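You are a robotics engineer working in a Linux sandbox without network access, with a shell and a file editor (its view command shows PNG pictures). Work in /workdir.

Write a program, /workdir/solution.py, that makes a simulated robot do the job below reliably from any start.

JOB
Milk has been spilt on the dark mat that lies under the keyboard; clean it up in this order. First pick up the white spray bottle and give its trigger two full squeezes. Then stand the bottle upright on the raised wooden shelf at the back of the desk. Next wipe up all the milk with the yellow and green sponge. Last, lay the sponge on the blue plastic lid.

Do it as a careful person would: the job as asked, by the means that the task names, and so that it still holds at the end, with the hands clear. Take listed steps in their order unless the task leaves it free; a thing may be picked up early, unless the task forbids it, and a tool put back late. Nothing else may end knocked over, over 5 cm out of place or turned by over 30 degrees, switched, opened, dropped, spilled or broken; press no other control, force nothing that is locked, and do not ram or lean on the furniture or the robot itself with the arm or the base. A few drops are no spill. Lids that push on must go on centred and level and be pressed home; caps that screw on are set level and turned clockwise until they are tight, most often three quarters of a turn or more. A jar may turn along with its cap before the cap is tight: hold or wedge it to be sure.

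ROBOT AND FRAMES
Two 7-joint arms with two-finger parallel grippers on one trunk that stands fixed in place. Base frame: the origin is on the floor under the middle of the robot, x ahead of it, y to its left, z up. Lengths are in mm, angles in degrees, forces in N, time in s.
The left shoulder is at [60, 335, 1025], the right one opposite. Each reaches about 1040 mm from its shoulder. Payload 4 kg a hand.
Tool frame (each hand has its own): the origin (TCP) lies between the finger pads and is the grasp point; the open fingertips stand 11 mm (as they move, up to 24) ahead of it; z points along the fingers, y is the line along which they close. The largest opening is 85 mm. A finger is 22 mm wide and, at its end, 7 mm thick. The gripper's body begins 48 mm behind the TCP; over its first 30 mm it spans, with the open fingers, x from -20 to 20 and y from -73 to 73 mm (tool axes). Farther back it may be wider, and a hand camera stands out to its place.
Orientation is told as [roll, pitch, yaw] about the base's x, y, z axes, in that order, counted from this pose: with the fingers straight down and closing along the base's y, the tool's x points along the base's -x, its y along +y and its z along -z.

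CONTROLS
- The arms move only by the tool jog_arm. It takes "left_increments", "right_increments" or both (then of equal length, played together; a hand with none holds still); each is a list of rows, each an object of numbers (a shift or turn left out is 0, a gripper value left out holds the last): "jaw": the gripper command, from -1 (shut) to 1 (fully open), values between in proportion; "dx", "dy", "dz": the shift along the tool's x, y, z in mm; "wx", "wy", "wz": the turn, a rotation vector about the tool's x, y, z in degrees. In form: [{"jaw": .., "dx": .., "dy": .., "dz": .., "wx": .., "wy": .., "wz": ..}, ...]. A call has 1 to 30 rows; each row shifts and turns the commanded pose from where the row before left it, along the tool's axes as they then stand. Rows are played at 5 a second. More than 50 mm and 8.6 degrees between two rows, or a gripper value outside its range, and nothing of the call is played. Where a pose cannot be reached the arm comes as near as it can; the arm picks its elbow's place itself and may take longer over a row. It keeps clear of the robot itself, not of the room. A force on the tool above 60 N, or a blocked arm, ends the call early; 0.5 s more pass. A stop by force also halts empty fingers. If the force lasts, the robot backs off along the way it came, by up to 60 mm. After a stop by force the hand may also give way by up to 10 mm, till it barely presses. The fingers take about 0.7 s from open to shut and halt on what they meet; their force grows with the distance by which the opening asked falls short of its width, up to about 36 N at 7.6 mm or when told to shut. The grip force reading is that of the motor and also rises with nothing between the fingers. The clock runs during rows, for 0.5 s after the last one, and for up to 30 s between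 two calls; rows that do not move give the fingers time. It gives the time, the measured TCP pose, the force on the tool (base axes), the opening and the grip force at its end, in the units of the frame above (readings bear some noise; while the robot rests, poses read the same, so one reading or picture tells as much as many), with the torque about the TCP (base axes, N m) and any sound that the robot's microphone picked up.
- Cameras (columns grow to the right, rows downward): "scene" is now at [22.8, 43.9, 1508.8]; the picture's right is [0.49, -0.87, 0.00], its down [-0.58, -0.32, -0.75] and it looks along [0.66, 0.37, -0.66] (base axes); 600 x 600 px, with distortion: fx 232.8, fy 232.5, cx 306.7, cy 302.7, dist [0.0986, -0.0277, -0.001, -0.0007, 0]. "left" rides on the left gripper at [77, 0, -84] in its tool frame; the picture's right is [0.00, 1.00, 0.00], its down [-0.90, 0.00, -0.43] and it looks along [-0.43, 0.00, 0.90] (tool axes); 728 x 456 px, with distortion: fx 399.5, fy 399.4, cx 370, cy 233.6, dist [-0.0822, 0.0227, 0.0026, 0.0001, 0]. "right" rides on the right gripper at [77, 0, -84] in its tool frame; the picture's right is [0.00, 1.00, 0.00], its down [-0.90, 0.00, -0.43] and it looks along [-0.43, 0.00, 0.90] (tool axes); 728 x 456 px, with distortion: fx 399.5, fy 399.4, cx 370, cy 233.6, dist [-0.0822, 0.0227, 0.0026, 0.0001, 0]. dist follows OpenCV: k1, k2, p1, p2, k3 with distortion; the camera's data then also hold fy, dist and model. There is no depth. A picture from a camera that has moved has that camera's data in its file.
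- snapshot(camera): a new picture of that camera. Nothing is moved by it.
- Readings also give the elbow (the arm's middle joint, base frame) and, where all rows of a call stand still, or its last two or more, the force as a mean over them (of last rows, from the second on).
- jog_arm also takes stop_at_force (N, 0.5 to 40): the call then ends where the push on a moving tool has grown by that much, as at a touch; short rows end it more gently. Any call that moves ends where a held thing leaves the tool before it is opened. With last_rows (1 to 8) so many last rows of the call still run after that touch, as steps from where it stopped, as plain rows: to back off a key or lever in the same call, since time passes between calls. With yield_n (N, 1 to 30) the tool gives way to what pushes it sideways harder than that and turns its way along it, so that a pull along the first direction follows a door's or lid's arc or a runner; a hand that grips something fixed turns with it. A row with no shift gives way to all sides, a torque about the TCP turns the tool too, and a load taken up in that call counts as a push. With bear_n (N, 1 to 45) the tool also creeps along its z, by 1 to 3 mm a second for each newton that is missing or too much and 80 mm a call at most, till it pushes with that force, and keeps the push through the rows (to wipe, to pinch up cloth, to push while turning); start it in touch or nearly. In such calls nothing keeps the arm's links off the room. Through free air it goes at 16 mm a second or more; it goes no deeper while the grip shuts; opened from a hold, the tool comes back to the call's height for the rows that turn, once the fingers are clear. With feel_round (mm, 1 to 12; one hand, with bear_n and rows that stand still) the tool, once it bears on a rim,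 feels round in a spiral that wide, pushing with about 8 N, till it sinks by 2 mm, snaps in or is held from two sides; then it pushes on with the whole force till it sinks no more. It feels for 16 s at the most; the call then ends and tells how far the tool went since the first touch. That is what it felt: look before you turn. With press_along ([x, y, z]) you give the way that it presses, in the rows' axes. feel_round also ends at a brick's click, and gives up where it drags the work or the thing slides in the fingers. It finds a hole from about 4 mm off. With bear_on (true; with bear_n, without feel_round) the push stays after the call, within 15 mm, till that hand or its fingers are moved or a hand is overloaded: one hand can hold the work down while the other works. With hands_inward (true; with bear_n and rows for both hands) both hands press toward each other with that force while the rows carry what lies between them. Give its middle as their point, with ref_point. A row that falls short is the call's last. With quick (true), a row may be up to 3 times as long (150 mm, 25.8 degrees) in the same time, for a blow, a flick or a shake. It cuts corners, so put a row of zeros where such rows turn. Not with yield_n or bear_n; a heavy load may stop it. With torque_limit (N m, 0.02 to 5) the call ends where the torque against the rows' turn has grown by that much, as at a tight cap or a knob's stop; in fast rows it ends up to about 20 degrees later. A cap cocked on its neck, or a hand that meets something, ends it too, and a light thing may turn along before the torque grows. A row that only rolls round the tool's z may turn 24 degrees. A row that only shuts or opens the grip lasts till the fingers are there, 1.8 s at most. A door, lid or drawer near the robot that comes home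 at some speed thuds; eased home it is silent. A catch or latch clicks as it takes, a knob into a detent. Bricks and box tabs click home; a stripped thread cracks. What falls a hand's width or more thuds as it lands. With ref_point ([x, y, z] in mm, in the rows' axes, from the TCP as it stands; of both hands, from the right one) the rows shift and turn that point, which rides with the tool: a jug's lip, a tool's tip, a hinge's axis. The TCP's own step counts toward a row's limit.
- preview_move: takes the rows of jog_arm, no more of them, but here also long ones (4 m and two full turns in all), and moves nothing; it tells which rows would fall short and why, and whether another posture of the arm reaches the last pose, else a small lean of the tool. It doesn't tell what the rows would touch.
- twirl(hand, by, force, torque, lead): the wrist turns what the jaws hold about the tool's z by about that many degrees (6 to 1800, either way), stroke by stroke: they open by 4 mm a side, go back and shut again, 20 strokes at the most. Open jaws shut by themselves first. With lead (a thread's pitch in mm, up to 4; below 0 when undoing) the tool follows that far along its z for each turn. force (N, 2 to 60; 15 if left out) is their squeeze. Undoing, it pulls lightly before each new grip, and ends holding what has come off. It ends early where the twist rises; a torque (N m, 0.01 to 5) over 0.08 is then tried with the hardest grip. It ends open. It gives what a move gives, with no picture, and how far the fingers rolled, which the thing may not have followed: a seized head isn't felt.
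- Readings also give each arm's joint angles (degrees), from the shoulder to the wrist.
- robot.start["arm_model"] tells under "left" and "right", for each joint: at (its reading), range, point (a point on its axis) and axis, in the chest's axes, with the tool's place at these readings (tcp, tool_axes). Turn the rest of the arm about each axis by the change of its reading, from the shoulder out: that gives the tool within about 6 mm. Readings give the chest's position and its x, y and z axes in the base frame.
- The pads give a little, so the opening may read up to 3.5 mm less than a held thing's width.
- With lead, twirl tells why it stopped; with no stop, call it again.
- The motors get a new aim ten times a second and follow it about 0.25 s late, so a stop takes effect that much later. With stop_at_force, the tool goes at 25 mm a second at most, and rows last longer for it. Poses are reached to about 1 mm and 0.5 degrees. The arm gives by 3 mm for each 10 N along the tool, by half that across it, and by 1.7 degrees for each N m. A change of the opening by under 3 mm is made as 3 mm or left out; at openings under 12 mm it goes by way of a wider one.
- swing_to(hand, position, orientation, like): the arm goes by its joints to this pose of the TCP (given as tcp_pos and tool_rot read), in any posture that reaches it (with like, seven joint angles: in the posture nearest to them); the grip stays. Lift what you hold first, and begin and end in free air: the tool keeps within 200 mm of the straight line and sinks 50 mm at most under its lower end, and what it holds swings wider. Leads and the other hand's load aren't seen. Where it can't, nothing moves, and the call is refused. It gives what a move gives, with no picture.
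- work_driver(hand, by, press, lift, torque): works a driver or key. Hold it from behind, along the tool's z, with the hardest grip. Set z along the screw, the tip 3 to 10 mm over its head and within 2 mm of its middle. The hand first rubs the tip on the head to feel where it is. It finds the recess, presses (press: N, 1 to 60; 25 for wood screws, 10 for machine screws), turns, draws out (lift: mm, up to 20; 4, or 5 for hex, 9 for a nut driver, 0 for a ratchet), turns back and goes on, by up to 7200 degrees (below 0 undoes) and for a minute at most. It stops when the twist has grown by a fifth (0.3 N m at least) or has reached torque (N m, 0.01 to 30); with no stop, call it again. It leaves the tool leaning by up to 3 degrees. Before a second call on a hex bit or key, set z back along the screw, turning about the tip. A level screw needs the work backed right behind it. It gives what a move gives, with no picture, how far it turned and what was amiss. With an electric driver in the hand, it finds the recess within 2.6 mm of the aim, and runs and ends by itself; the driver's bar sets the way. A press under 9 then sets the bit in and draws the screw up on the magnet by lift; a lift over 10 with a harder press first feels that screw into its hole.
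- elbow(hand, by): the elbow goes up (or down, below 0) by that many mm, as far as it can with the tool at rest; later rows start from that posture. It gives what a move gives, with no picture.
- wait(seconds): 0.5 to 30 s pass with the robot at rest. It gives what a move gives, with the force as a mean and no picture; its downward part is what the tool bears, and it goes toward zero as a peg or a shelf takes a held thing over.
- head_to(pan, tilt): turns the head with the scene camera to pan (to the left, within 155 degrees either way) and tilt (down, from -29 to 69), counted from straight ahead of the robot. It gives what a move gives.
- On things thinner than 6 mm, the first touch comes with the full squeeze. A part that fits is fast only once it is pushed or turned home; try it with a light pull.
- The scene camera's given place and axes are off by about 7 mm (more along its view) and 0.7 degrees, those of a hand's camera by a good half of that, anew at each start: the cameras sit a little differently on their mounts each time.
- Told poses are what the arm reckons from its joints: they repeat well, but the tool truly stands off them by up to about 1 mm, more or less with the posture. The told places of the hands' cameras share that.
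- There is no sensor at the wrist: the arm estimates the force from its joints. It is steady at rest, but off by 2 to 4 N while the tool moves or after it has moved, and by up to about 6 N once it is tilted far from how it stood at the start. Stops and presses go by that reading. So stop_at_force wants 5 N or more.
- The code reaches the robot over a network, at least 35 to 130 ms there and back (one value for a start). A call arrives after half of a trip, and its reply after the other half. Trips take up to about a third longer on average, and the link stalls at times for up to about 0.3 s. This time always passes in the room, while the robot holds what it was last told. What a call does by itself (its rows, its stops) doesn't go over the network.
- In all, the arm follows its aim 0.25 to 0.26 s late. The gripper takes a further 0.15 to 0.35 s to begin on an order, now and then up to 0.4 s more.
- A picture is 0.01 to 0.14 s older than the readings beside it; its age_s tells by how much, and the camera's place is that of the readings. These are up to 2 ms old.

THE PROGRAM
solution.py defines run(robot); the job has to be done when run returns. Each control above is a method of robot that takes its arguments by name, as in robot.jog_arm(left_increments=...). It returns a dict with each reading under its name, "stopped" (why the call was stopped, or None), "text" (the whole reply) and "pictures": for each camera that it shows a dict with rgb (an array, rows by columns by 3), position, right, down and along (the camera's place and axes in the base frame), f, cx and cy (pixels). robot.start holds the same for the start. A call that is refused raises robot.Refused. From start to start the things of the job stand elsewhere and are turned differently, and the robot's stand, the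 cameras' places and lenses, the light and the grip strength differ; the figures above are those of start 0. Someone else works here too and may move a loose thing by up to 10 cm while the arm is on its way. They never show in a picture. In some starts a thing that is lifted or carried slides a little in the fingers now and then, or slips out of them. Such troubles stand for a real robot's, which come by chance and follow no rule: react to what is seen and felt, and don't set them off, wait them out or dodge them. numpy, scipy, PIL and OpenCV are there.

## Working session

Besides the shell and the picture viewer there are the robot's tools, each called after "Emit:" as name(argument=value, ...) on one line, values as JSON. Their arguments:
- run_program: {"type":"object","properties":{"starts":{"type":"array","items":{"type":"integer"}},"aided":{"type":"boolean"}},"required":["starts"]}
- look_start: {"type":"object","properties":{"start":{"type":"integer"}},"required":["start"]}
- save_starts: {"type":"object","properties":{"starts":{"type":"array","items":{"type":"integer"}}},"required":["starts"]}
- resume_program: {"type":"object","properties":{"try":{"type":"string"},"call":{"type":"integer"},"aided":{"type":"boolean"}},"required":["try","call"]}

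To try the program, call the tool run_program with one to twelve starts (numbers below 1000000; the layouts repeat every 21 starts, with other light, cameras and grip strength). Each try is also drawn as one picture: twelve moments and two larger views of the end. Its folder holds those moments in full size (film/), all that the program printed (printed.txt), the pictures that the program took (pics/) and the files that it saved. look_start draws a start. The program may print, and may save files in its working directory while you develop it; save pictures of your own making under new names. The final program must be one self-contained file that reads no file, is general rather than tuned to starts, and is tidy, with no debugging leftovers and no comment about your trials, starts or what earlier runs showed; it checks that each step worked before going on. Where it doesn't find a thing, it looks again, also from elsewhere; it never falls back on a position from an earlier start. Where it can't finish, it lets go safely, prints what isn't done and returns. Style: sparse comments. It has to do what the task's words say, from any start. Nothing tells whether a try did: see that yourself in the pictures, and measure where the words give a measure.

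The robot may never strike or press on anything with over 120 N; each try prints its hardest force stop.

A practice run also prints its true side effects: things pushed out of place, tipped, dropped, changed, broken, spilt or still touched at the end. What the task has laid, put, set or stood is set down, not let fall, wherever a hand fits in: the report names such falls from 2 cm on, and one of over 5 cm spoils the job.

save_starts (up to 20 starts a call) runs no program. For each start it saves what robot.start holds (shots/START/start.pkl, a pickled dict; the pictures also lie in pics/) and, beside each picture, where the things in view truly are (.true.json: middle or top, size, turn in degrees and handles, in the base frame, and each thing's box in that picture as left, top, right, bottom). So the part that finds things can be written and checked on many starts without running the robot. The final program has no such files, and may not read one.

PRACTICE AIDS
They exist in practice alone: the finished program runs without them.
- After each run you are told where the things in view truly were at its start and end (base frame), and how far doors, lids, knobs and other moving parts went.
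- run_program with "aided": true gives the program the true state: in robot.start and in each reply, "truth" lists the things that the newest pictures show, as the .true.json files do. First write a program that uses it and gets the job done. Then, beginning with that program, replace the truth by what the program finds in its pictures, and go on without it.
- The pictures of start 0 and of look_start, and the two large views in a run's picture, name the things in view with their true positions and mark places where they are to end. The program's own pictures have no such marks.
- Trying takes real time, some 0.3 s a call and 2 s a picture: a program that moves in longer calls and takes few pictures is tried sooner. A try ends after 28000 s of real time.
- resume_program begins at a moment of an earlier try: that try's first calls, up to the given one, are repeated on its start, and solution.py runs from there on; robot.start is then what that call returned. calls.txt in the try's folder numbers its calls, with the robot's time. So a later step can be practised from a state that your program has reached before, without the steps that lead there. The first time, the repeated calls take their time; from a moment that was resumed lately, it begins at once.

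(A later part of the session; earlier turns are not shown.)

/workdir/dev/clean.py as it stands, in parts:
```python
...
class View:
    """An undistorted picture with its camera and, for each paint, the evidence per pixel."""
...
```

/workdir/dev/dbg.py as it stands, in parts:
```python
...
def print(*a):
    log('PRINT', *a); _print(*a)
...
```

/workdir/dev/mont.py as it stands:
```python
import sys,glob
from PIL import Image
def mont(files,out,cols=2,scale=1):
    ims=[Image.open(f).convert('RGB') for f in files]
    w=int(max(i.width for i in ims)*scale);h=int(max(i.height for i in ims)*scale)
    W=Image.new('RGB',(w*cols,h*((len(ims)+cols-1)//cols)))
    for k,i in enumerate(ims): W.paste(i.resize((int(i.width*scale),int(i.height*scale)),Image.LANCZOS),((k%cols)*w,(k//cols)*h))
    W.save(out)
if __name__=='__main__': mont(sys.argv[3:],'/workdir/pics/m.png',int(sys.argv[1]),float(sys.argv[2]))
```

View /workdir/pics/check053.png

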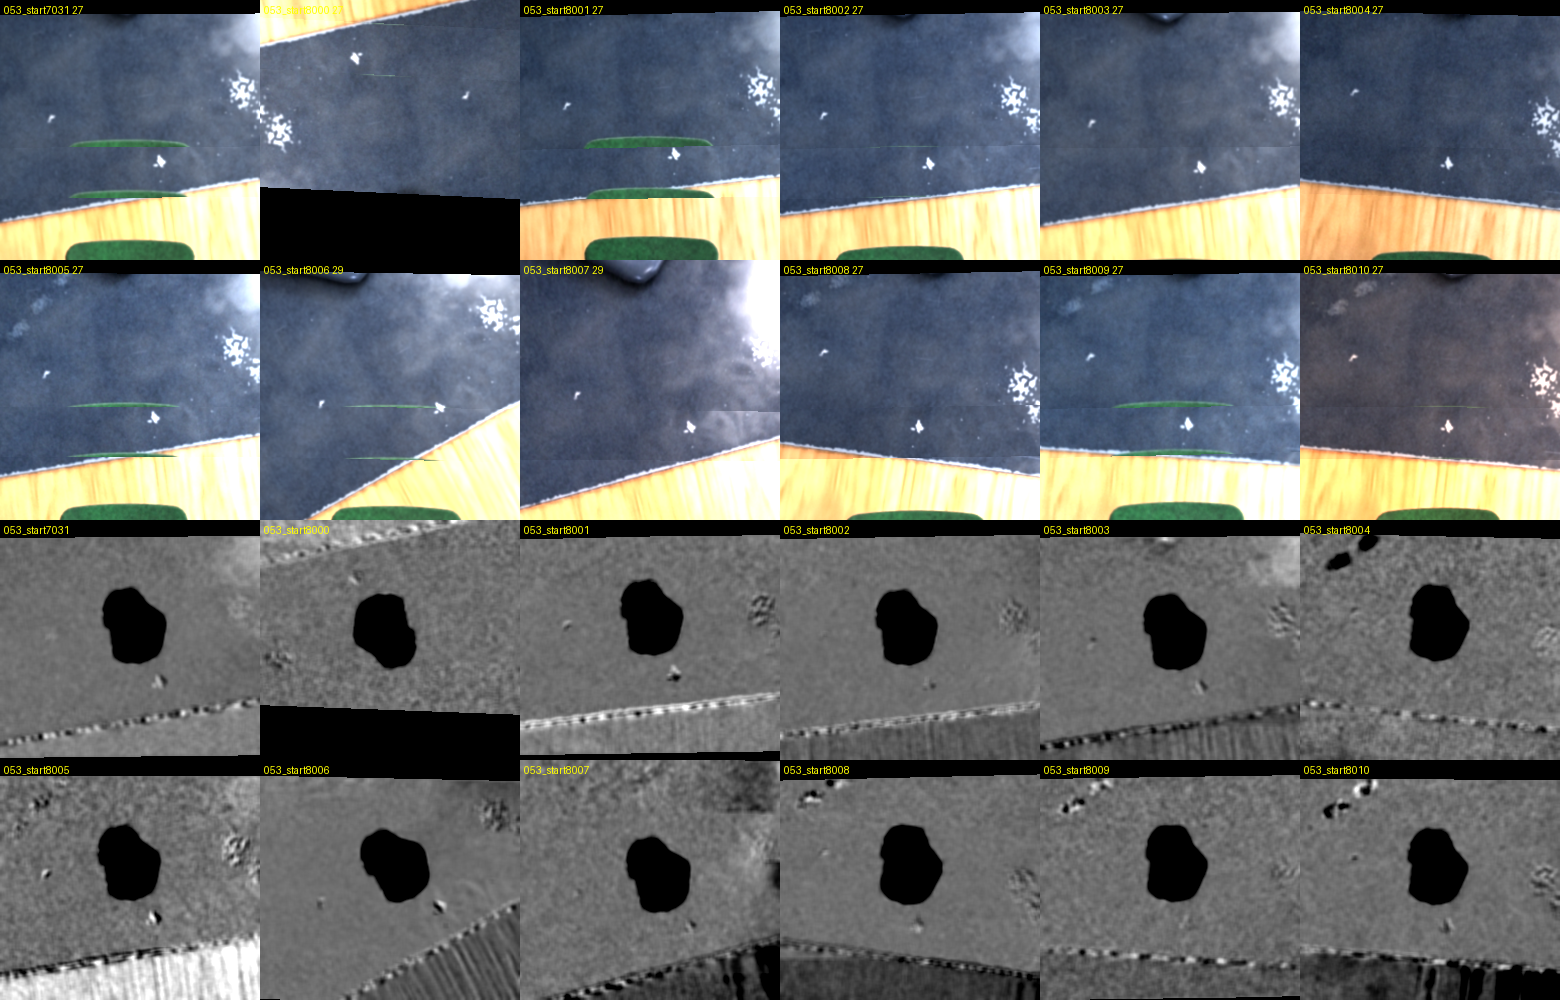

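View /workdir/runs/053_start8010/film.png

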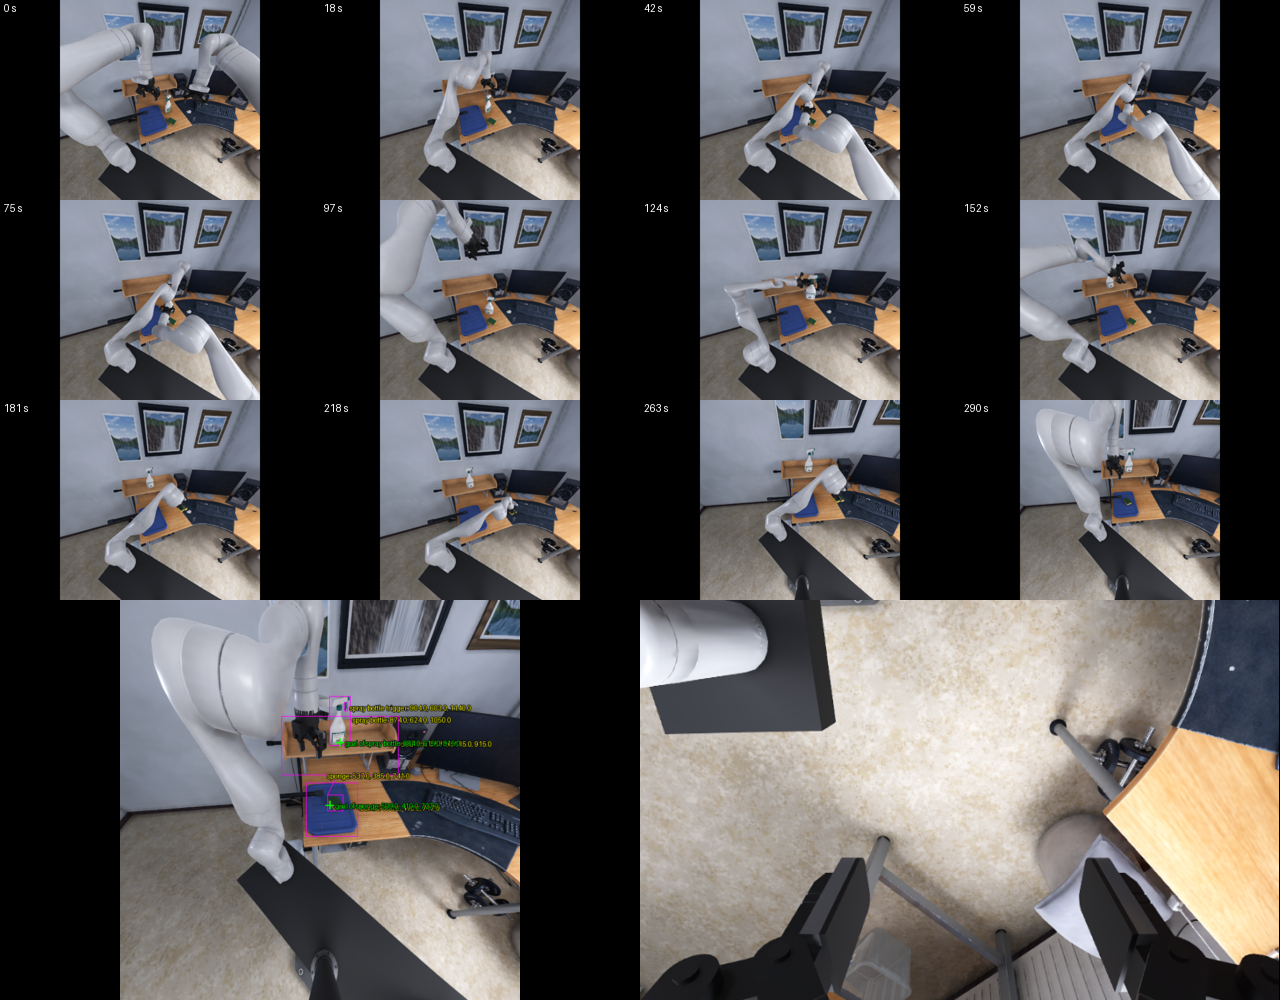

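Emit:
run_program(starts=[8011,8012,8013,8014,8015,8016,8017,8018,8019,8020,8021,8022])

```text
start 8011: the program ran to its end; ended at 270 s after 138 calls; force stops 0; side effects: none; picture: runs/054_start8011/film.png
truly, at the start (base frame, mm): spray bottle middle [769.0, 514.0, 840.0], turned -166.0 degrees; desk shelf top [813.0, 827.0, 915.0], turned -45.0 degrees; sponge middle [706.0, 371.0, 721.0]; box lid middle [438.0, 622.0, 717.0], turned 45.0 degrees
truly, at the end (base frame, mm): spray bottle middle [804.0, 838.0, 1050.0], turned -134.0 degrees; sponge middle [522.0, 619.0, 741.0]; box lid middle [438.0, 622.0, 717.0], turned 45.0 degrees
truly, parts that move: loudspeaker volume knob turns from 0 (shut) to 270 (open) degrees: 0 at the start, 0 to 0 on the way, 0 at the end; spray bottle trigger turns from 0 (shut) to 20 (open) degrees: -0 at the start, -0 to 20 on the way, -0 at the end; control key slides from 0 (shut) to 4 (open) mm: -0 at the start, -0 to -0 on the way, -0 at the end; shift key slides from 0 (shut) to 4 (open) mm: -0 at the start, -0 to -0 on the way, -0 at the end; function key slides from 0 (shut) to 4 (open) mm: -0 at the start, -0 to -0 on the way, -0 at the end; caps lock key slides from 0 (shut) to 4 (open) mm: -0 at the start, -0 to -0 on the way, -0 at the end; tab key slides from 0 (shut) to 4 (open) mm: -0 at the start, -0 to -0 on the way, -0 at the end; alt key slides from 0 (shut) to 4 (open) mm: -0 at the start, -0 to -0 on the way, -0 at the end

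start 8012: the program ran to its end; ended at 248 s after 129 calls; force stops 0; side effects: none; picture: runs/054_start8012/film.png
truly, at the start (base frame, mm): spray bottle middle [658.0, 346.0, 840.0], turned 90.0 degrees; spray bottle trigger middle [658.0, 309.0, 930.0], turned to -0.0 degrees (shut 0.0, open 20.0); desk shelf top [849.0, 721.0, 915.0], turned -45.0 degrees; sponge middle [537.0, 232.0, 721.0]; box lid middle [474.0, 516.0, 717.0], turned 45.0 degrees
truly, at the end (base frame, mm): spray bottle middle [825.0, 711.0, 1050.0], turned -175.0 degrees; spray bottle trigger middle [862.0, 714.0, 1140.0], turned to -0.0 degrees (shut 0.0, open 20.0); sponge middle [521.0, 468.0, 741.0]; box lid middle [474.0, 516.0, 717.0], turned 45.0 degrees
truly, parts that move: spray bottle trigger turns from 0 (shut) to 20 (open) degrees: -0 at the start, -0 to 20 on the way, -0 at the end; loudspeaker volume knob turns from 0 (shut) to 270 (open) degrees: 0 at the start, 0 to 0 on the way, 0 at the end; control key slides from 0 (shut) to 4 (open) mm: -0 at the start, -0 to -0 on the way, -0 at the end; shift key slides from 0 (shut) to 4 (open) mm: -0 at the start, -0 to -0 on the way, -0 at the end; function key slides from 0 (shut) to 4 (open) mm: -0 at the start, -0 to -0 on the way, -0 at the end; caps lock key slides from 0 (shut) to 4 (open) mm: -0 at the start, -0 to -0 on the way, -0 at the end; space key slides from 0 (shut) to 4 (open) mm: -0 at the start, -0 to -0 on the way, -0 at the end; dot key slides from 0 (shut) to 4 (open) mm: -0 at the start, -0 to -0 on the way, -0 at the end

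start 8013: the program ran to its end; ended at 283 s after 148 calls; force stops 0; side effects: none; picture: runs/054_start8013/film.png
truly, at the start (base frame, mm): spray bottle middle [516.0, 177.0, 840.0], turned -19.0 degrees; spray bottle trigger middle [481.0, 189.0, 930.0], turned to -0.0 degrees (shut 0.0, open 20.0); desk shelf top [848.0, 651.0, 915.0], turned -45.0 degrees; sponge middle [634.0, 297.0, 721.0]; box lid middle [474.0, 446.0, 717.0], turned 45.0 degrees
truly, at the end (base frame, mm): spray bottle middle [848.0, 661.0, 1050.0], turned 165.0 degrees; desk shelf top [848.0, 651.0, 915.0], turned -45.0 degrees; sponge middle [523.0, 398.0, 741.0]; box lid middle [474.0, 446.0, 717.0], turned 45.0 degrees
truly, parts that move: spray bottle trigger turns from 0 (shut) to 20 (open) degrees: -0 at the start, -0 to 20 on the way, -0 at the end; space key slides from 0 (shut) to 4 (open) mm: -0 at the start, -0 to -0 on the way, -0 at the end; second alt key slides from 0 (shut) to 4 (open) mm: -0 at the start, -0 to -0 on the way, -0 at the end; menu key slides from 0 (shut) to 4 (open) mm: -0 at the start, -0 to -0 on the way, -0 at the end; letter m key slides from 0 (shut) to 4 (open) mm: -0 at the start, -0 to -0 on the way, -0 at the end; letter n key slides from 0 (shut) to 4 (open) mm: -0 at the start, -0 to -0 on the way, -0 at the end; comma key slides from 0 (shut) to 4 (open) mm: -0 at the start, -0 to -0 on the way, -0 at the end; alt key slides from 0 (shut) to 4 (open) mm: -0 at the start, -0 to -0 on the way, -0 at the end

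start 8014: the program ran to its end; ended at 323 s after 159 calls; force stops 0; side effects: none; picture: runs/054_start8014/film.png
truly, at the start (base frame, mm): spray bottle middle [797.0, 341.0, 840.0], turned 72.0 degrees; spray bottle trigger middle [786.0, 306.0, 930.0], turned to -0.0 degrees (shut 0.0, open 20.0); sponge middle [611.0, 307.0, 721.0]; box lid middle [474.0, 446.0, 717.0], turned 45.0 degrees
truly, at the end (base frame, mm): spray bottle middle [840.0, 658.0, 1050.0], turned -174.0 degrees; spray bottle trigger middle [876.0, 661.0, 1140.0], turned to -0.0 degrees (shut 0.0, open 20.0); desk shelf top [848.0, 651.0, 915.0], turned -45.0 degrees; sponge middle [520.0, 395.0, 741.0]; box lid middle [474.0, 446.0, 717.0], turned 45.0 degrees
truly, parts that move: spray bottle trigger turns from 0 (shut) to 20 (open) degrees: -0 at the start, -0 to 20 on the way, -0 at the end; loudspeaker volume knob turns from 0 (shut) to 270 (open) degrees: 0 at the start, 0 to 0 on the way, 0 at the end; control key slides from 0 (shut) to 4 (open) mm: -0 at the start, -0 to -0 on the way, -0 at the end; volume control dial turns from 0 (shut) to 240 (open) degrees: 120 at the start, 120 to 120 on the way, 120 at the end; caps lock key slides from 0 (shut) to 4 (open) mm: -0 at the start, -0 to -0 on the way, -0 at the end; shift key slides from 0 (shut) to 4 (open) mm: -0 at the start, -0 to -0 on the way, -0 at the end; tab key slides from 0 (shut) to 4 (open) mm: -0 at the start, -0 to -0 on the way, -0 at the end; tick key slides from 0 (shut) to 4 (open) mm: -0 at the start, -0 to -0 on the way, -0 at the end

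start 8015: the program ran to its end; ended at 261 s after 139 calls; force stops 0; side effects: none; picture: runs/054_start8015/film.png
truly, at the start (base frame, mm): spray bottle middle [732.0, 312.0, 840.0], turned 75.0 degrees; spray bottle trigger middle [722.0, 276.0, 930.0], turned to -0.0 degrees (shut 0.0, open 20.0); desk shelf top [884.0, 616.0, 915.0], turned -45.0 degrees; sponge middle [599.0, 110.0, 721.0]; box lid middle [509.0, 410.0, 717.0], turned 45.0 degrees
truly, at the end (base frame, mm): spray bottle middle [874.0, 619.0, 1050.0], turned 104.0 degrees; spray bottle trigger middle [883.0, 583.0, 1140.0], turned to -0.0 degrees (shut 0.0, open 20.0); desk shelf top [884.0, 616.0, 915.0], turned -45.0 degrees; sponge middle [533.0, 387.0, 741.0]; box lid middle [509.0, 410.0, 717.0], turned 45.0 degrees
truly, parts that move: spray bottle trigger turns from 0 (shut) to 20 (open) degrees: -0 at the start, -0 to 20 on the way, -0 at the end; loudspeaker volume knob turns from 0 (shut) to 270 (open) degrees: 0 at the start, 0 to 0 on the way, 0 at the end; control key slides from 0 (shut) to 4 (open) mm: -0 at the start, -0 to -0 on the way, -0 at the end; function key slides from 0 (shut) to 4 (open) mm: -0 at the start, -0 to -0 on the way, -0 at the end; shift key slides from 0 (shut) to 4 (open) mm: -0 at the start, -0 to -0 on the way, -0 at the end; alt key slides from 0 (shut) to 4 (open) mm: -0 at the start, -0 to -0 on the way, -0 at the end; caps lock key slides from 0 (shut) to 4 (open) mm: -0 at the start, -0 to -0 on the way, -0 at the end; space key slides from 0 (shut) to 4 (open) mm: -0 at the start, -0 to -0 on the way, -0 at the end

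start 8016: the program ran to its end; ended at 294 s after 145 calls; force stops 0; side effects: none; picture: runs/054_start8016/film.png
truly, at the start (base frame, mm): spray bottle middle [610.0, 171.0, 840.0], turned 53.0 degrees; spray bottle trigger middle [588.0, 142.0, 930.0], turned to -0.0 degrees (shut 0.0, open 20.0); sponge middle [729.0, 239.0, 721.0]; box lid middle [509.0, 410.0, 717.0], turned 45.0 degrees
truly, at the end (base frame, mm): spray bottle middle [859.0, 607.0, 1050.0], turned 164.0 degrees; spray bottle trigger middle [894.0, 597.0, 1140.0], turned to -0.0 degrees (shut 0.0, open 20.0); sponge middle [538.0, 391.0, 741.0]; box lid middle [509.0, 410.0, 717.0], turned 45.0 degrees
truly, parts that move: spray bottle trigger turns from 0 (shut) to 20 (open) degrees: -0 at the start, -0 to 20 on the way, -0 at the end; control key slides from 0 (shut) to 4 (open) mm: -0 at the start, -0 to -0 on the way, -0 at the end; function key slides from 0 (shut) to 4 (open) mm: -0 at the start, -0 to -0 on the way, -0 at the end; second control key slides from 0 (shut) to 4 (open) mm: -0 at the start, -0 to -0 on the way, -0 at the end; second shift key slides from 0 (shut) to 4 (open) mm: -0 at the start, -0 to -0 on the way, -0 at the end; enter key slides from 0 (shut) to 4 (open) mm: -0 at the start, -0 to -0 on the way, -0 at the end; loudspeaker volume knob turns from 0 (shut) to 270 (open) degrees: 0 at the start, 0 to 0 on the way, 0 at the end; volume control dial turns from 0 (shut) to 240 (open) degrees: 120 at the start, 120 to 120 on the way, 120 at the end

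start 8017: the program ran to its end; ended at 273 s after 138 calls; force stops 0; side effects: none; picture: runs/054_start8017/film.png
truly, at the start (base frame, mm): spray bottle middle [667.0, 280.0, 840.0], turned -28.0 degrees; spray bottle trigger middle [635.0, 298.0, 930.0], turned to -0.0 degrees (shut 0.0, open 20.0); desk shelf top [849.0, 721.0, 915.0], turned -45.0 degrees; sponge middle [513.0, 210.0, 721.0]; box lid middle [474.0, 516.0, 717.0], turned 45.0 degrees
truly, at the end (base frame, mm): spray bottle middle [818.0, 705.0, 1050.0], turned -178.0 degrees; spray bottle trigger middle [854.0, 707.0, 1140.0], turned to -0.0 degrees (shut 0.0, open 20.0); sponge middle [525.0, 464.0, 742.0]; box lid middle [474.0, 516.0, 717.0], turned 45.0 degrees
truly, parts that move: spray bottle trigger turns from 0 (shut) to 20 (open) degrees: -0 at the start, -0 to 20 on the way, -0 at the end; control key slides from 0 (shut) to 4 (open) mm: -0 at the start, -0 to -0 on the way, -0 at the end; shift key slides from 0 (shut) to 4 (open) mm: -0 at the start, -0 to -0 on the way, -0 at the end; function key slides from 0 (shut) to 4 (open) mm: -0 at the start, -0 to -0 on the way, -0 at the end; caps lock key slides from 0 (shut) to 4 (open) mm: -0 at the start, -0 to -0 on the way, -0 at the end; tab key slides from 0 (shut) to 4 (open) mm: -0 at the start, -0 to -0 on the way, -0 at the end; loudspeaker volume knob turns from 0 (shut) to 270 (open) degrees: 0 at the start, 0 to 0 on the way, 0 at the end; space key slides from 0 (shut) to 4 (open) mm: -0 at the start, -0 to -0 on the way, -0 at the end

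start 8018: the program ran to its end; ended at 287 s after 141 calls; force stops 0; side effects: none; picture: runs/054_start8018/film.png
truly, at the start (base frame, mm): spray bottle middle [767.0, 392.0, 840.0], turned 62.0 degrees; spray bottle trigger middle [750.0, 360.0, 930.0], turned to -0.0 degrees (shut 0.0, open 20.0); desk shelf top [848.0, 651.0, 915.0], turned -45.0 degrees; sponge middle [552.0, 148.0, 721.0]; box lid middle [474.0, 446.0, 717.0], turned 45.0 degrees
truly, at the end (base frame, mm): spray bottle middle [841.0, 658.0, 1050.0], turned 123.0 degrees; spray bottle trigger middle [862.0, 628.0, 1140.0], turned to -0.0 degrees (shut 0.0, open 20.0); desk shelf top [848.0, 651.0, 915.0], turned -45.0 degrees; sponge middle [497.0, 419.0, 741.0]; box lid middle [474.0, 446.0, 717.0], turned 45.0 degrees
truly, parts that move: spray bottle trigger turns from 0 (shut) to 20 (open) degrees: -0 at the start, -0 to 20 on the way, -0 at the end; loudspeaker volume knob turns from 0 (shut) to 270 (open) degrees: 0 at the start, 0 to 0 on the way, 0 at the end; control key slides from 0 (shut) to 4 (open) mm: -0 at the start, -0 to -0 on the way, -0 at the end; shift key slides from 0 (shut) to 4 (open) mm: -0 at the start, -0 to -0 on the way, -0 at the end; caps lock key slides from 0 (shut) to 4 (open) mm: -0 at the start, -0 to -0 on the way, -0 at the end; function key slides from 0 (shut) to 4 (open) mm: -0 at the start, -0 to -0 on the way, -0 at the end; alt key slides from 0 (shut) to 4 (open) mm: -0 at the start, -0 to -0 on the way, -0 at the end; letter z key slides from 0 (shut) to 4 (open) mm: -0 at the start, -0 to -0 on the way, -0 at the end

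start 8019: the program ran to its end; ended at 285 s after 143 calls; force stops 0; side effects: none; picture: runs/054_start8019/film.png
truly, at the start (base frame, mm): spray bottle middle [751.0, 344.0, 840.0], turned -27.0 degrees; spray bottle trigger middle [719.0, 361.0, 930.0], turned to -0.0 degrees (shut 0.0, open 20.0); desk shelf top [884.0, 686.0, 915.0], turned -45.0 degrees; sponge middle [588.0, 178.0, 721.0]; box lid middle [509.0, 481.0, 717.0], turned 45.0 degrees
truly, at the end (base frame, mm): spray bottle middle [861.0, 674.0, 1050.0], turned 121.0 degrees; spray bottle trigger middle [880.0, 643.0, 1140.0], turned to -0.0 degrees (shut 0.0, open 20.0); sponge middle [534.0, 462.0, 741.0]; box lid middle [509.0, 481.0, 717.0], turned 45.0 degrees
truly, parts that move: spray bottle trigger turns from 0 (shut) to 20 (open) degrees: -0 at the start, -0 to 20 on the way, -0 at the end; control key slides from 0 (shut) to 4 (open) mm: -0 at the start, -0 to -0 on the way, -0 at the end; function key slides from 0 (shut) to 4 (open) mm: -0 at the start, -0 to -0 on the way, -0 at the end; shift key slides from 0 (shut) to 4 (open) mm: -0 at the start, -0 to -0 on the way, -0 at the end; alt key slides from 0 (shut) to 4 (open) mm: -0 at the start, -0 to -0 on the way, -0 at the end; caps lock key slides from 0 (shut) to 4 (open) mm: -0 at the start, -0 to -0 on the way, -0 at the end; space key slides from 0 (shut) to 4 (open) mm: -0 at the start, -0 to -0 on the way, -0 at the end; menu key slides from 0 (shut) to 4 (open) mm: -0 at the start, -0 to -0 on the way, -0 at the end

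start 8020: the program ran to its end; ended at 254 s after 136 calls; force stops 0; side effects: none; picture: runs/054_start8020/film.png
truly, at the start (base frame, mm): spray bottle middle [530.0, 227.0, 840.0], turned 156.0 degrees; spray bottle trigger middle [563.0, 212.0, 930.0], turned to -0.0 degrees (shut 0.0, open 20.0); sponge middle [752.0, 331.0, 721.0]; box lid middle [474.0, 516.0, 717.0], turned 45.0 degrees
truly, at the end (base frame, mm): spray bottle middle [808.0, 719.0, 1050.0], turned -135.0 degrees; sponge middle [532.0, 477.0, 741.0]; box lid middle [474.0, 516.0, 717.0], turned 45.0 degrees
truly, parts that move: spray bottle trigger turns from 0 (shut) to 20 (open) degrees: -0 at the start, -0 to 20 on the way, -0 at the end; control key slides from 0 (shut) to 4 (open) mm: -0 at the start, -0 to -0 on the way, -0 at the end; function key slides from 0 (shut) to 4 (open) mm: -0 at the start, -0 to -0 on the way, -0 at the end; alt key slides from 0 (shut) to 4 (open) mm: -0 at the start, -0 to -0 on the way, -0 at the end; shift key slides from 0 (shut) to 4 (open) mm: -0 at the start, -0 to -0 on the way, -0 at the end; caps lock key slides from 0 (shut) to 4 (open) mm: -0 at the start, -0 to -0 on the way, -0 at the end; letter z key slides from 0 (shut) to 4 (open) mm: -0 at the start, -0 to -0 on the way, -0 at the end; letter a key slides from 0 (shut) to 4 (open) mm: -0 at the start, -0 to -0 on the way, -0 at the end

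start 8021: the program ran to its end; ended at 275 s after 138 calls; force stops 0; side effects: none; picture: runs/054_start8021/film.png
truly, at the start (base frame, mm): spray bottle middle [340.0, -770.0, 840.0], turned 165.0 degrees; spray bottle trigger middle [376.0, -779.0, 930.0], turned to -0.0 degrees (shut 0.0, open 20.0); desk shelf top [686.0, -884.0, 915.0], turned -135.0 degrees; sponge middle [145.0, -552.0, 721.0]; box lid middle [481.0, -509.0, 717.0], turned -45.0 degrees
truly, at the end (base frame, mm): spray bottle middle [703.0, -872.0, 1050.0], turned 87.0 degrees; spray bottle trigger middle [702.0, -909.0, 1140.0], turned to -0.0 degrees (shut 0.0, open 20.0); desk shelf top [686.0, -884.0, 915.0], turned -135.0 degrees; sponge middle [411.0, -537.0, 741.0]; box lid middle [481.0, -509.0, 717.0], turned -45.0 degrees
truly, parts that move: spray bottle trigger turns from 0 (shut) to 20 (open) degrees: -0 at the start, -0 to 20 on the way, -0 at the end; loudspeaker volume knob turns from 0 (shut) to 270 (open) degrees: 0 at the start, 0 to 0 on the way, 0 at the end; control key slides from 0 (shut) to 4 (open) mm: -0 at the start, -0 to -0 on the way, -0 at the end; function key slides from 0 (shut) to 4 (open) mm: -0 at the start, -0 to -0 on the way, -0 at the end; shift key slides from 0 (shut) to 4 (open) mm: -0 at the start, -0 to -0 on the way, -0 at the end; caps lock key slides from 0 (shut) to 4 (open) mm: -0 at the start, -0 to -0 on the way, -0 at the end; alt key slides from 0 (shut) to 4 (open) mm: -0 at the start, -0 to -0 on the way, -0 at the end; letter z key slides from 0 (shut) to 4 (open) mm: -0 at the start, -0 to -0 on the way, -0 at the end

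start 8022: the program ran to its end; ended at 390 s after 214 calls; force stops 0; side effects: none; picture: runs/054_start8022/film.png
truly, at the start (base frame, mm): spray bottle middle [807.0, 395.0, 840.0], turned 19.0 degrees; spray bottle trigger middle [772.0, 383.0, 930.0], turned to -0.0 degrees (shut 0.0, open 20.0); desk shelf top [884.0, 686.0, 915.0], turned -45.0 degrees; sponge middle [610.0, 79.0, 721.0]; box lid middle [509.0, 481.0, 717.0], turned 45.0 degrees
truly, at the end (base frame, mm): spray bottle middle [860.0, 685.0, 1050.0], turned -150.0 degrees; sponge middle [569.0, 446.0, 741.0]; box lid middle [509.0, 481.0, 717.0], turned 45.0 degrees
truly, parts that move: spray bottle trigger turns from 0 (shut) to 20 (open) degrees: -0 at the start, -0 to 20 on the way, -0 at the end; loudspeaker volume knob turns from 0 (shut) to 270 (open) degrees: 0 at the start, 0 to 0 on the way, 0 at the end; second control key slides from 0 (shut) to 4 (open) mm: -0 at the start, -0 to -0 on the way, -0 at the end; space key slides from 0 (shut) to 4 (open) mm: -0 at the start, -0 to -0 on the way, -0 at the end; keypad zero key slides from 0 (shut) to 4 (open) mm: -0 at the start, -0 to -0 on the way, -0 at the end; keypad enter key slides from 0 (shut) to 4 (open) mm: -0 at the start, -0 to -0 on the way, -0 at the end; function key slides from 0 (shut) to 4 (open) mm: -0 at the start, -0 to -0 on the way, -0 at the end; control key slides from 0 (shut) to 4 (open) mm: -0 at the start, -0 to -0 on the way, -0 at the end
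Trouble while squeezing the trigger twice: the left arm did not get there: stopped in row 4 (left hand): the held thing left the tool; the commanded pose is now the measured one.
Trouble while squeezing the trigger twice: the bottle is not in the hand.
Trouble while squeezing the trigger twice: the bottle has slid in the fingers.
```

```bash
cd /workdir; md5sum solution.py dev/final7.py; grep -H . runs/054_*/printed.txt; cut -c1-60 runs/054_start8022/calls.txt | sed -n '1,125p' | tr '\n' ';'; echo; ls runs/054_start8022/pics | grep png | tr '\n' ' '; python3 dev/verify.py 054; cp pics/m.png pics/v.png; python3 dev/diffall.py 054; python3 - <<'EOF'
from PIL import Image
a=Image.open('/workdir/pics/v.png'); b=Image.open('/workdir/pics/m.png')
W=Image.new('RGB',(a.width,a.height+b.height)); W.paste(a,(0,0)); W.paste(b,(0,a.height)); W.save('/workdir/pics/check054.png')
EOF
```

```text
3372e92bb7751b3ed4d30c3416b489cc  solution.py
3372e92bb7751b3ed4d30c3416b489cc  dev/final7.py
runs/054_start8022/printed.txt:Trouble while squeezing the trigger twice: the left arm did not get there: stopped in row 4 (left hand): the held thing left the tool; the commanded pose is now the measured one.
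runs/054_start8022/printed.txt:Trouble while squeezing the trigger twice: the bottle is not in the hand.
runs/054_start8022/printed.txt:Trouble while squeezing the trigger twice: the bottle has slid in the fingers.
1 4.9 s jog_arm;2 10.1 s jog_arm;3 11.2 s wait;4 11.2 s snapshot;5 15.1 s jog_arm;6 16.8 s jog_arm;7 17.8 s wait;8 17.9 s snapshot;9 19.4 s jog_arm;10 20.4 s wait;11 20.5 s snapshot;12 21.6 s jog_arm;13 23.5 s jog_arm;14 26.1 s jog_arm;15 27.6 s jog_arm;16 28.8 s wait;17 30.1 s wait;18 32.8 s jog_arm;19 34.5 s jog_arm;20 35.6 s wait;21 35.6 s snapshot;22 37.3 s jog_arm;23 39.1 s jog_arm;24 40.1 s wait;25 40.2 s snapshot;26 41.8 s jog_arm;27 42.8 s wait;28 43.0 s snapshot;29 44.0 s jog_arm;30 46.2 s jog_arm;31 48.9 s jog_arm;32 50.5 s jog_arm;33 55.1 s jog_arm;34 60.2 s jog_arm;35 62.9 s jog_arm;36 63.8 s jog_arm;37 64.8 s wait;38 64.9 s snapshot;39 66.7 s jog_arm;40 67.5 s jog_arm;41 72.0 s jog_arm;42 73.9 s jog_arm;43 78.9 s jog_arm;44 81.5 s jog_arm;45 83.2 s jog_arm;46 84.3 s wait;47 84.3 s snapshot;48 90.9 s jog_arm;49 92.6 s jog_arm;50 93.7 s wait;51 93.7 s snapshot;52 95.2 s jog_arm;53 96.2 s wait;54 96.3 s snapshot;55 97.4 s jog_arm;56 99.3 s jog_arm;57 101.9 s jog_arm;58 103.2 s jog_arm;59 106.3 s jog_arm;60 109.1 s swing_to;61 112.0 s swing_to;62 114.9 s swing_to;63 117.7 s swing_to;64 118.9 s jog_arm;65 120.6 s jog_arm;66 121.4 s jog_arm;67 122.4 s wait;68 122.5 s snapshot;69 124.3 s jog_arm;70 125.0 s jog_arm;71 127.7 s swing_to;72 130.2 s swing_to;73 132.8 s swing_to;74 135.4 s swing_to;75 138.0 s swing_to;76 138.7 s jog_arm;77 139.6 s jog_arm;78 141.1 s jog_arm;79 146.2 s jog_arm;80 148.6 s jog_arm;81 150.3 s jog_arm;82 151.4 s wait;83 151.4 s snapshot;84 152.8 s jog_arm;85 154.5 s jog_arm;86 155.6 s wait;87 155.6 s snapshot;88 157.1 s jog_arm;89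 158.1 s wait;90 158.2 s snapshot;91 159.3 s jog_arm;92 161.2 s jog_arm;93 163.8 s jog_arm;94 165.3 s jog_arm;95 166.3 s jog_arm;96 168.9 s swing_to;97 171.4 s swing_to;98 174.0 s swing_to;99 176.6 s swing_to;100 179.1 s swing_to;101 180.4 s jog_arm;102 182.2 s jog_arm;103 182.9 s jog_arm;104 184.0 s wait;105 184.0 s snapshot;106 185.3 s jog_arm;107 186.3 s wait;108 186.3 s snapshot;109 188.2 s jog_arm;110 190.3 s jog_arm;111 192.2 s jog_arm;112 193.9 s jog_arm;113 195.3 s jog_arm;114 197.0 s jog_arm;115 199.2 s jog_arm;116 201.3 s jog_arm;117 203.1 s jog_arm;118 205.2 s jog_arm;119 207.7 s jog_arm;120 209.4 s jog_arm;121 211.3 s jog_arm;122 212.4 s wait;123 212.4 s snapshot;124 216.2 s jog_arm;125 217.1 s jog_arm;
000_left.png 000_right.png 000_scene.png 005_left.png 010_left.png 013_left.png 026_left.png 031_left.png 034_left.png 047_right.png 060_left.png 065_left.png 069_left.png 086_right.png 105_left.png 109_left.png 113_left.png 130_right.png 134_right.png 151_right.png 160_left.png 166_left.png 169_left.png 184_left.png 187_left.png 192_left.png 195_left.png 203_left.png 206_left.png 209_left.png 227_left.png 230_left.png 233_left.png 235_left.png 239_scene.png 246_left.png 248_left.png 251_scene.png 12
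12
```

View /workdir/runs/054_start8022/film.png

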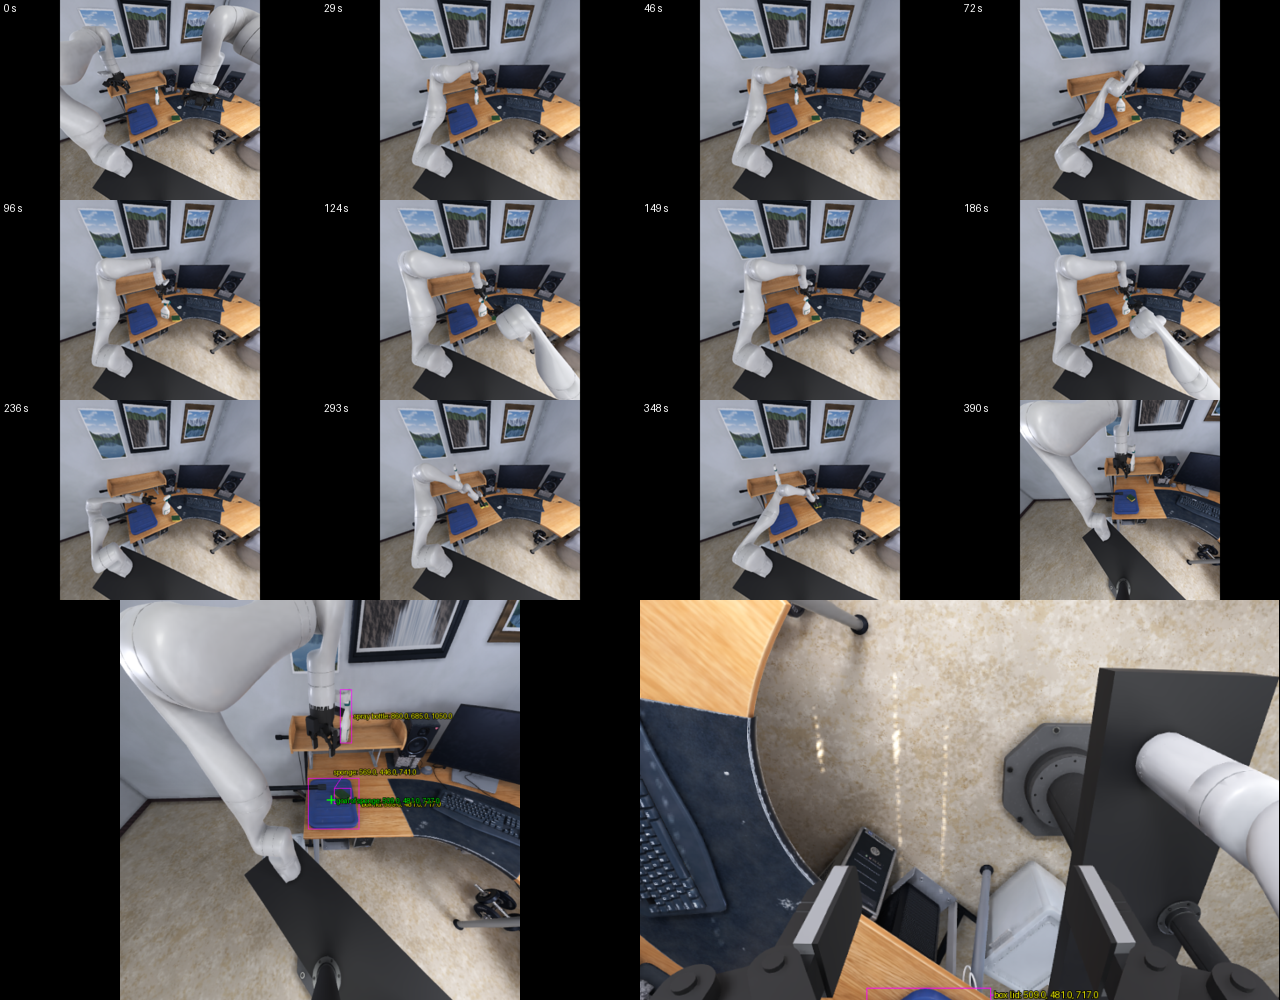

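View /workdir/pics/check054.png

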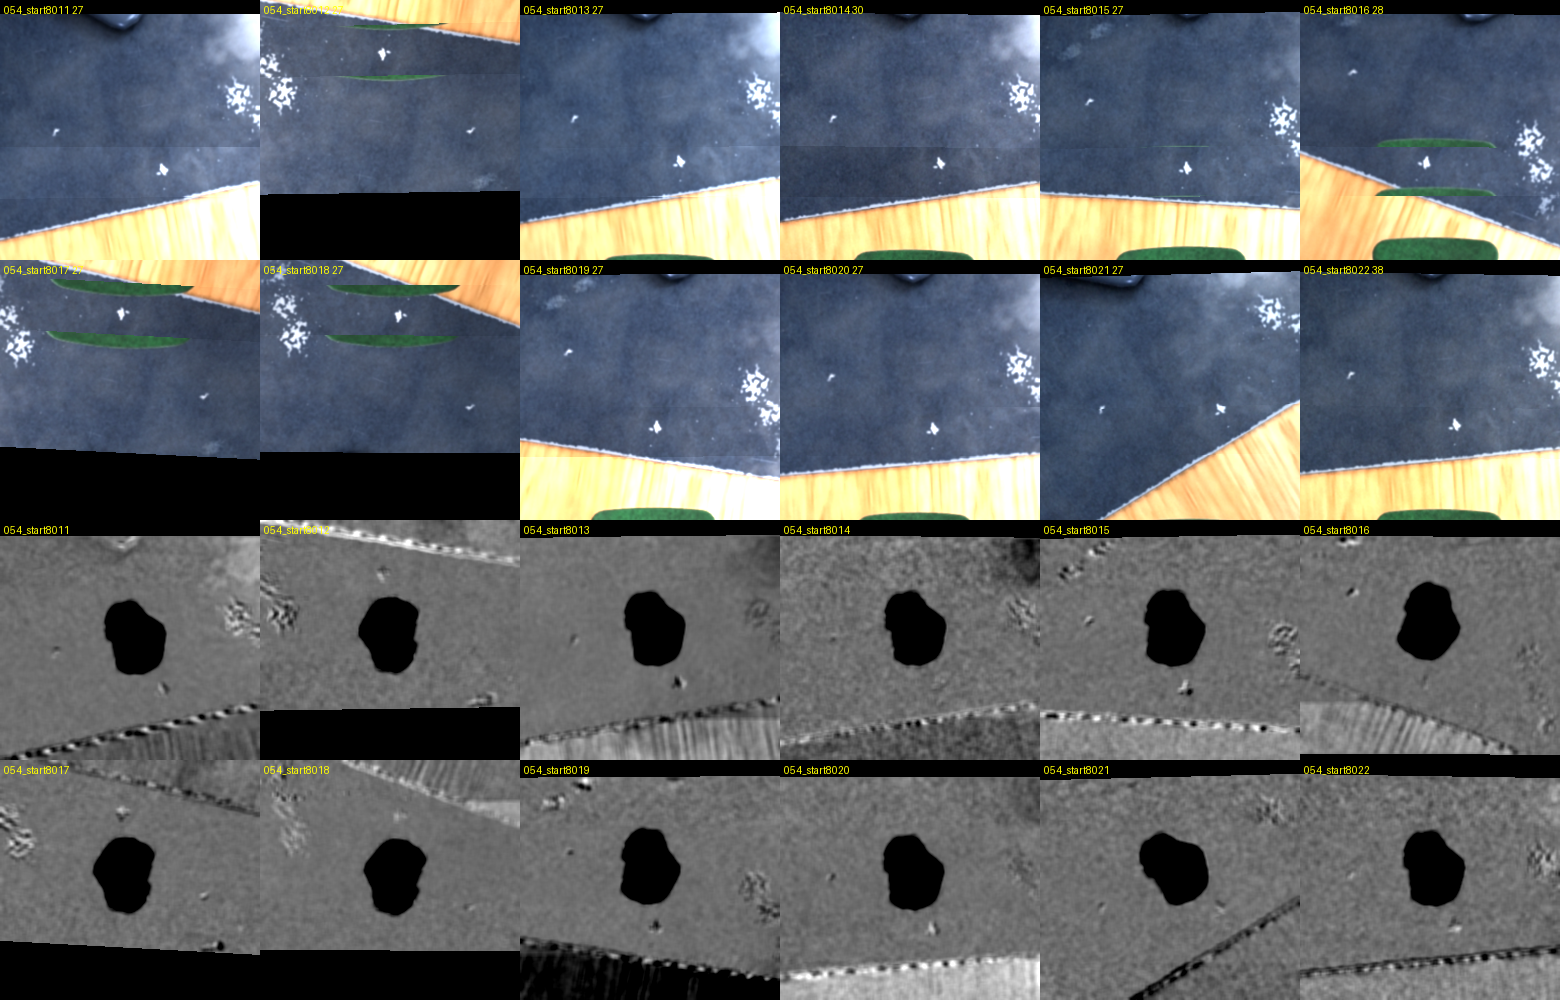

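```bash
cd /workdir; P=runs/054_start8022/pics; python3 dev/mont.py 3 0.7 $P/013_left.png $P/026_left.png $P/047_right.png $P/060_left.png $P/086_right.png $P/130_right.png
```

```text
(no output)
```

View /workdir/pics/m.png

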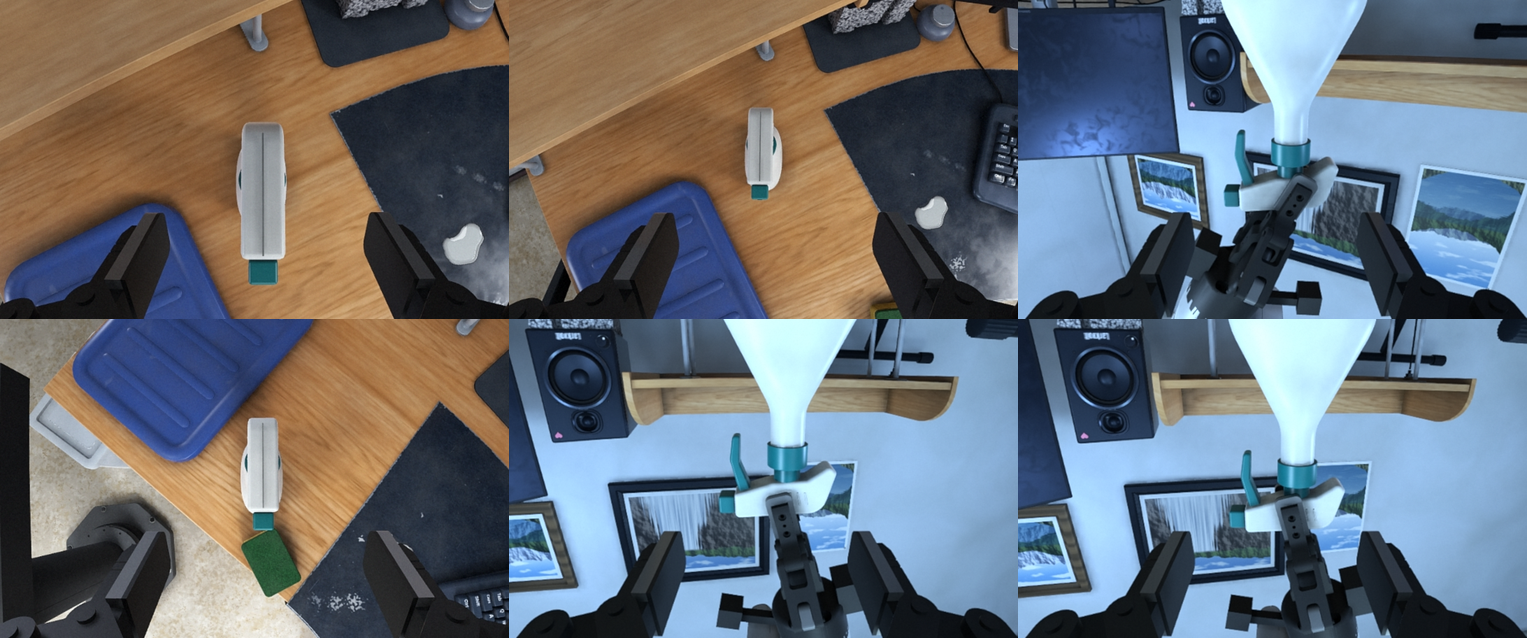

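```bash
cd /workdir; cat > dev/hang8022.py <<'EOF'
import sys,pickle,json,os,glob
os.chdir('/workdir'); sys.path.insert(0,'.')
exec(open('dev/clean.py').read())
from PIL import Image
np.set_printoptions(precision=2,suppress=True,linewidth=200)
def load(p):
    d=json.load(open(p[:-4]+'.json')); d['rgb']=np.array(Image.open(p).convert('RGB')); return d
P='runs/054_start8022/pics/'
ims=[]
for n in ('000_right','047_right','086_right','134_right'):
    v=View(load(P+n+'.png')); im=v.rgb.copy(); m=np.zeros_like(im)
    m[v.paint['white']]=255; m[v.paint['teal']]=(0,200,200); m[v.paint['blue']]=(0,0,255); m[v.wood]=(200,120,40); m[v.paint['green']]=(0,160,0)
    ims.append(np.hstack([im,m])); print(n,v.rgb.reshape(-1,3).mean(0),v.rgb[40:80,380:420].reshape(-1,3).mean(0))
Image.fromarray(np.vstack(ims)).resize((1092,1368)).save('pics/m.png')
EOF
python3 dev/hang8022.py
```

```text
000_right [120.2  136.31 145.65] [160.43 186.41 196.55]
047_right [ 93.77 119.75 146.57] [182.83 225.44 253.86]
086_right [106.62 133.58 157.32] [204.03 250.16 254.8 ]
134_right [112.05 140.67 165.05] [188.81 233.23 254.77]
```

View /workdir/pics/m.png

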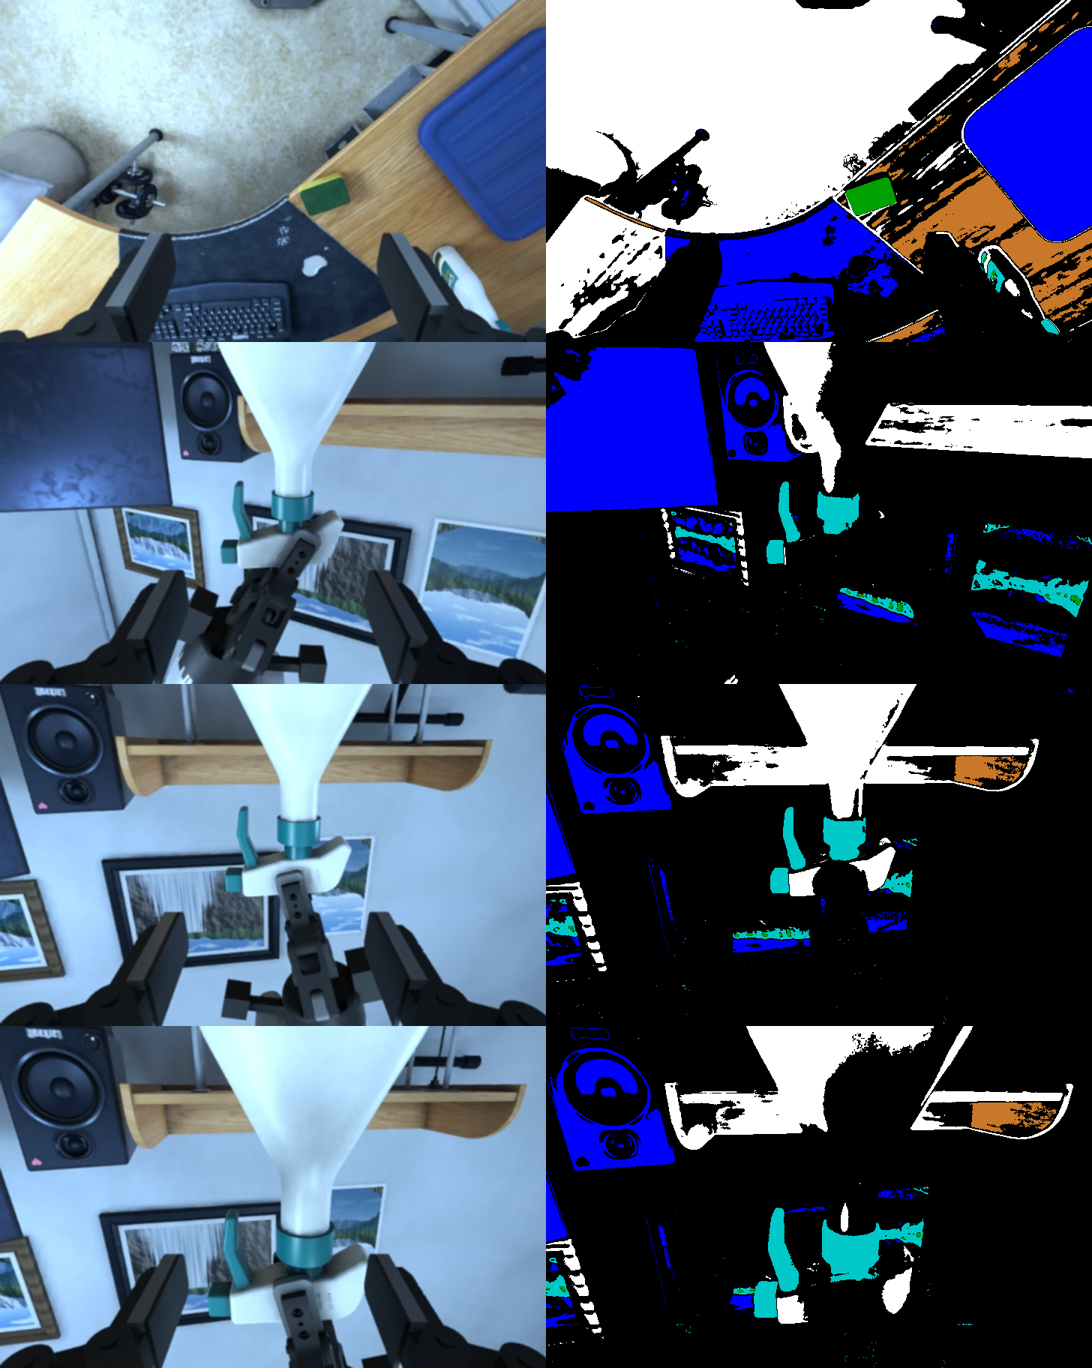

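Emit:
save_starts(starts=[8022,8010,8011,8000])

```text
shots/8022: start.pkl, pics/000_scene.true.json, pics/000_right.true.json, pics/000_left.true.json
shots/8010: start.pkl, pics/000_scene.true.json, pics/000_right.true.json, pics/000_left.true.json
shots/8011: start.pkl, pics/000_scene.true.json, pics/000_right.true.json, pics/000_left.true.json
shots/8000: start.pkl, pics/000_scene.true.json, pics/000_right.true.json, pics/000_left.true.json
```

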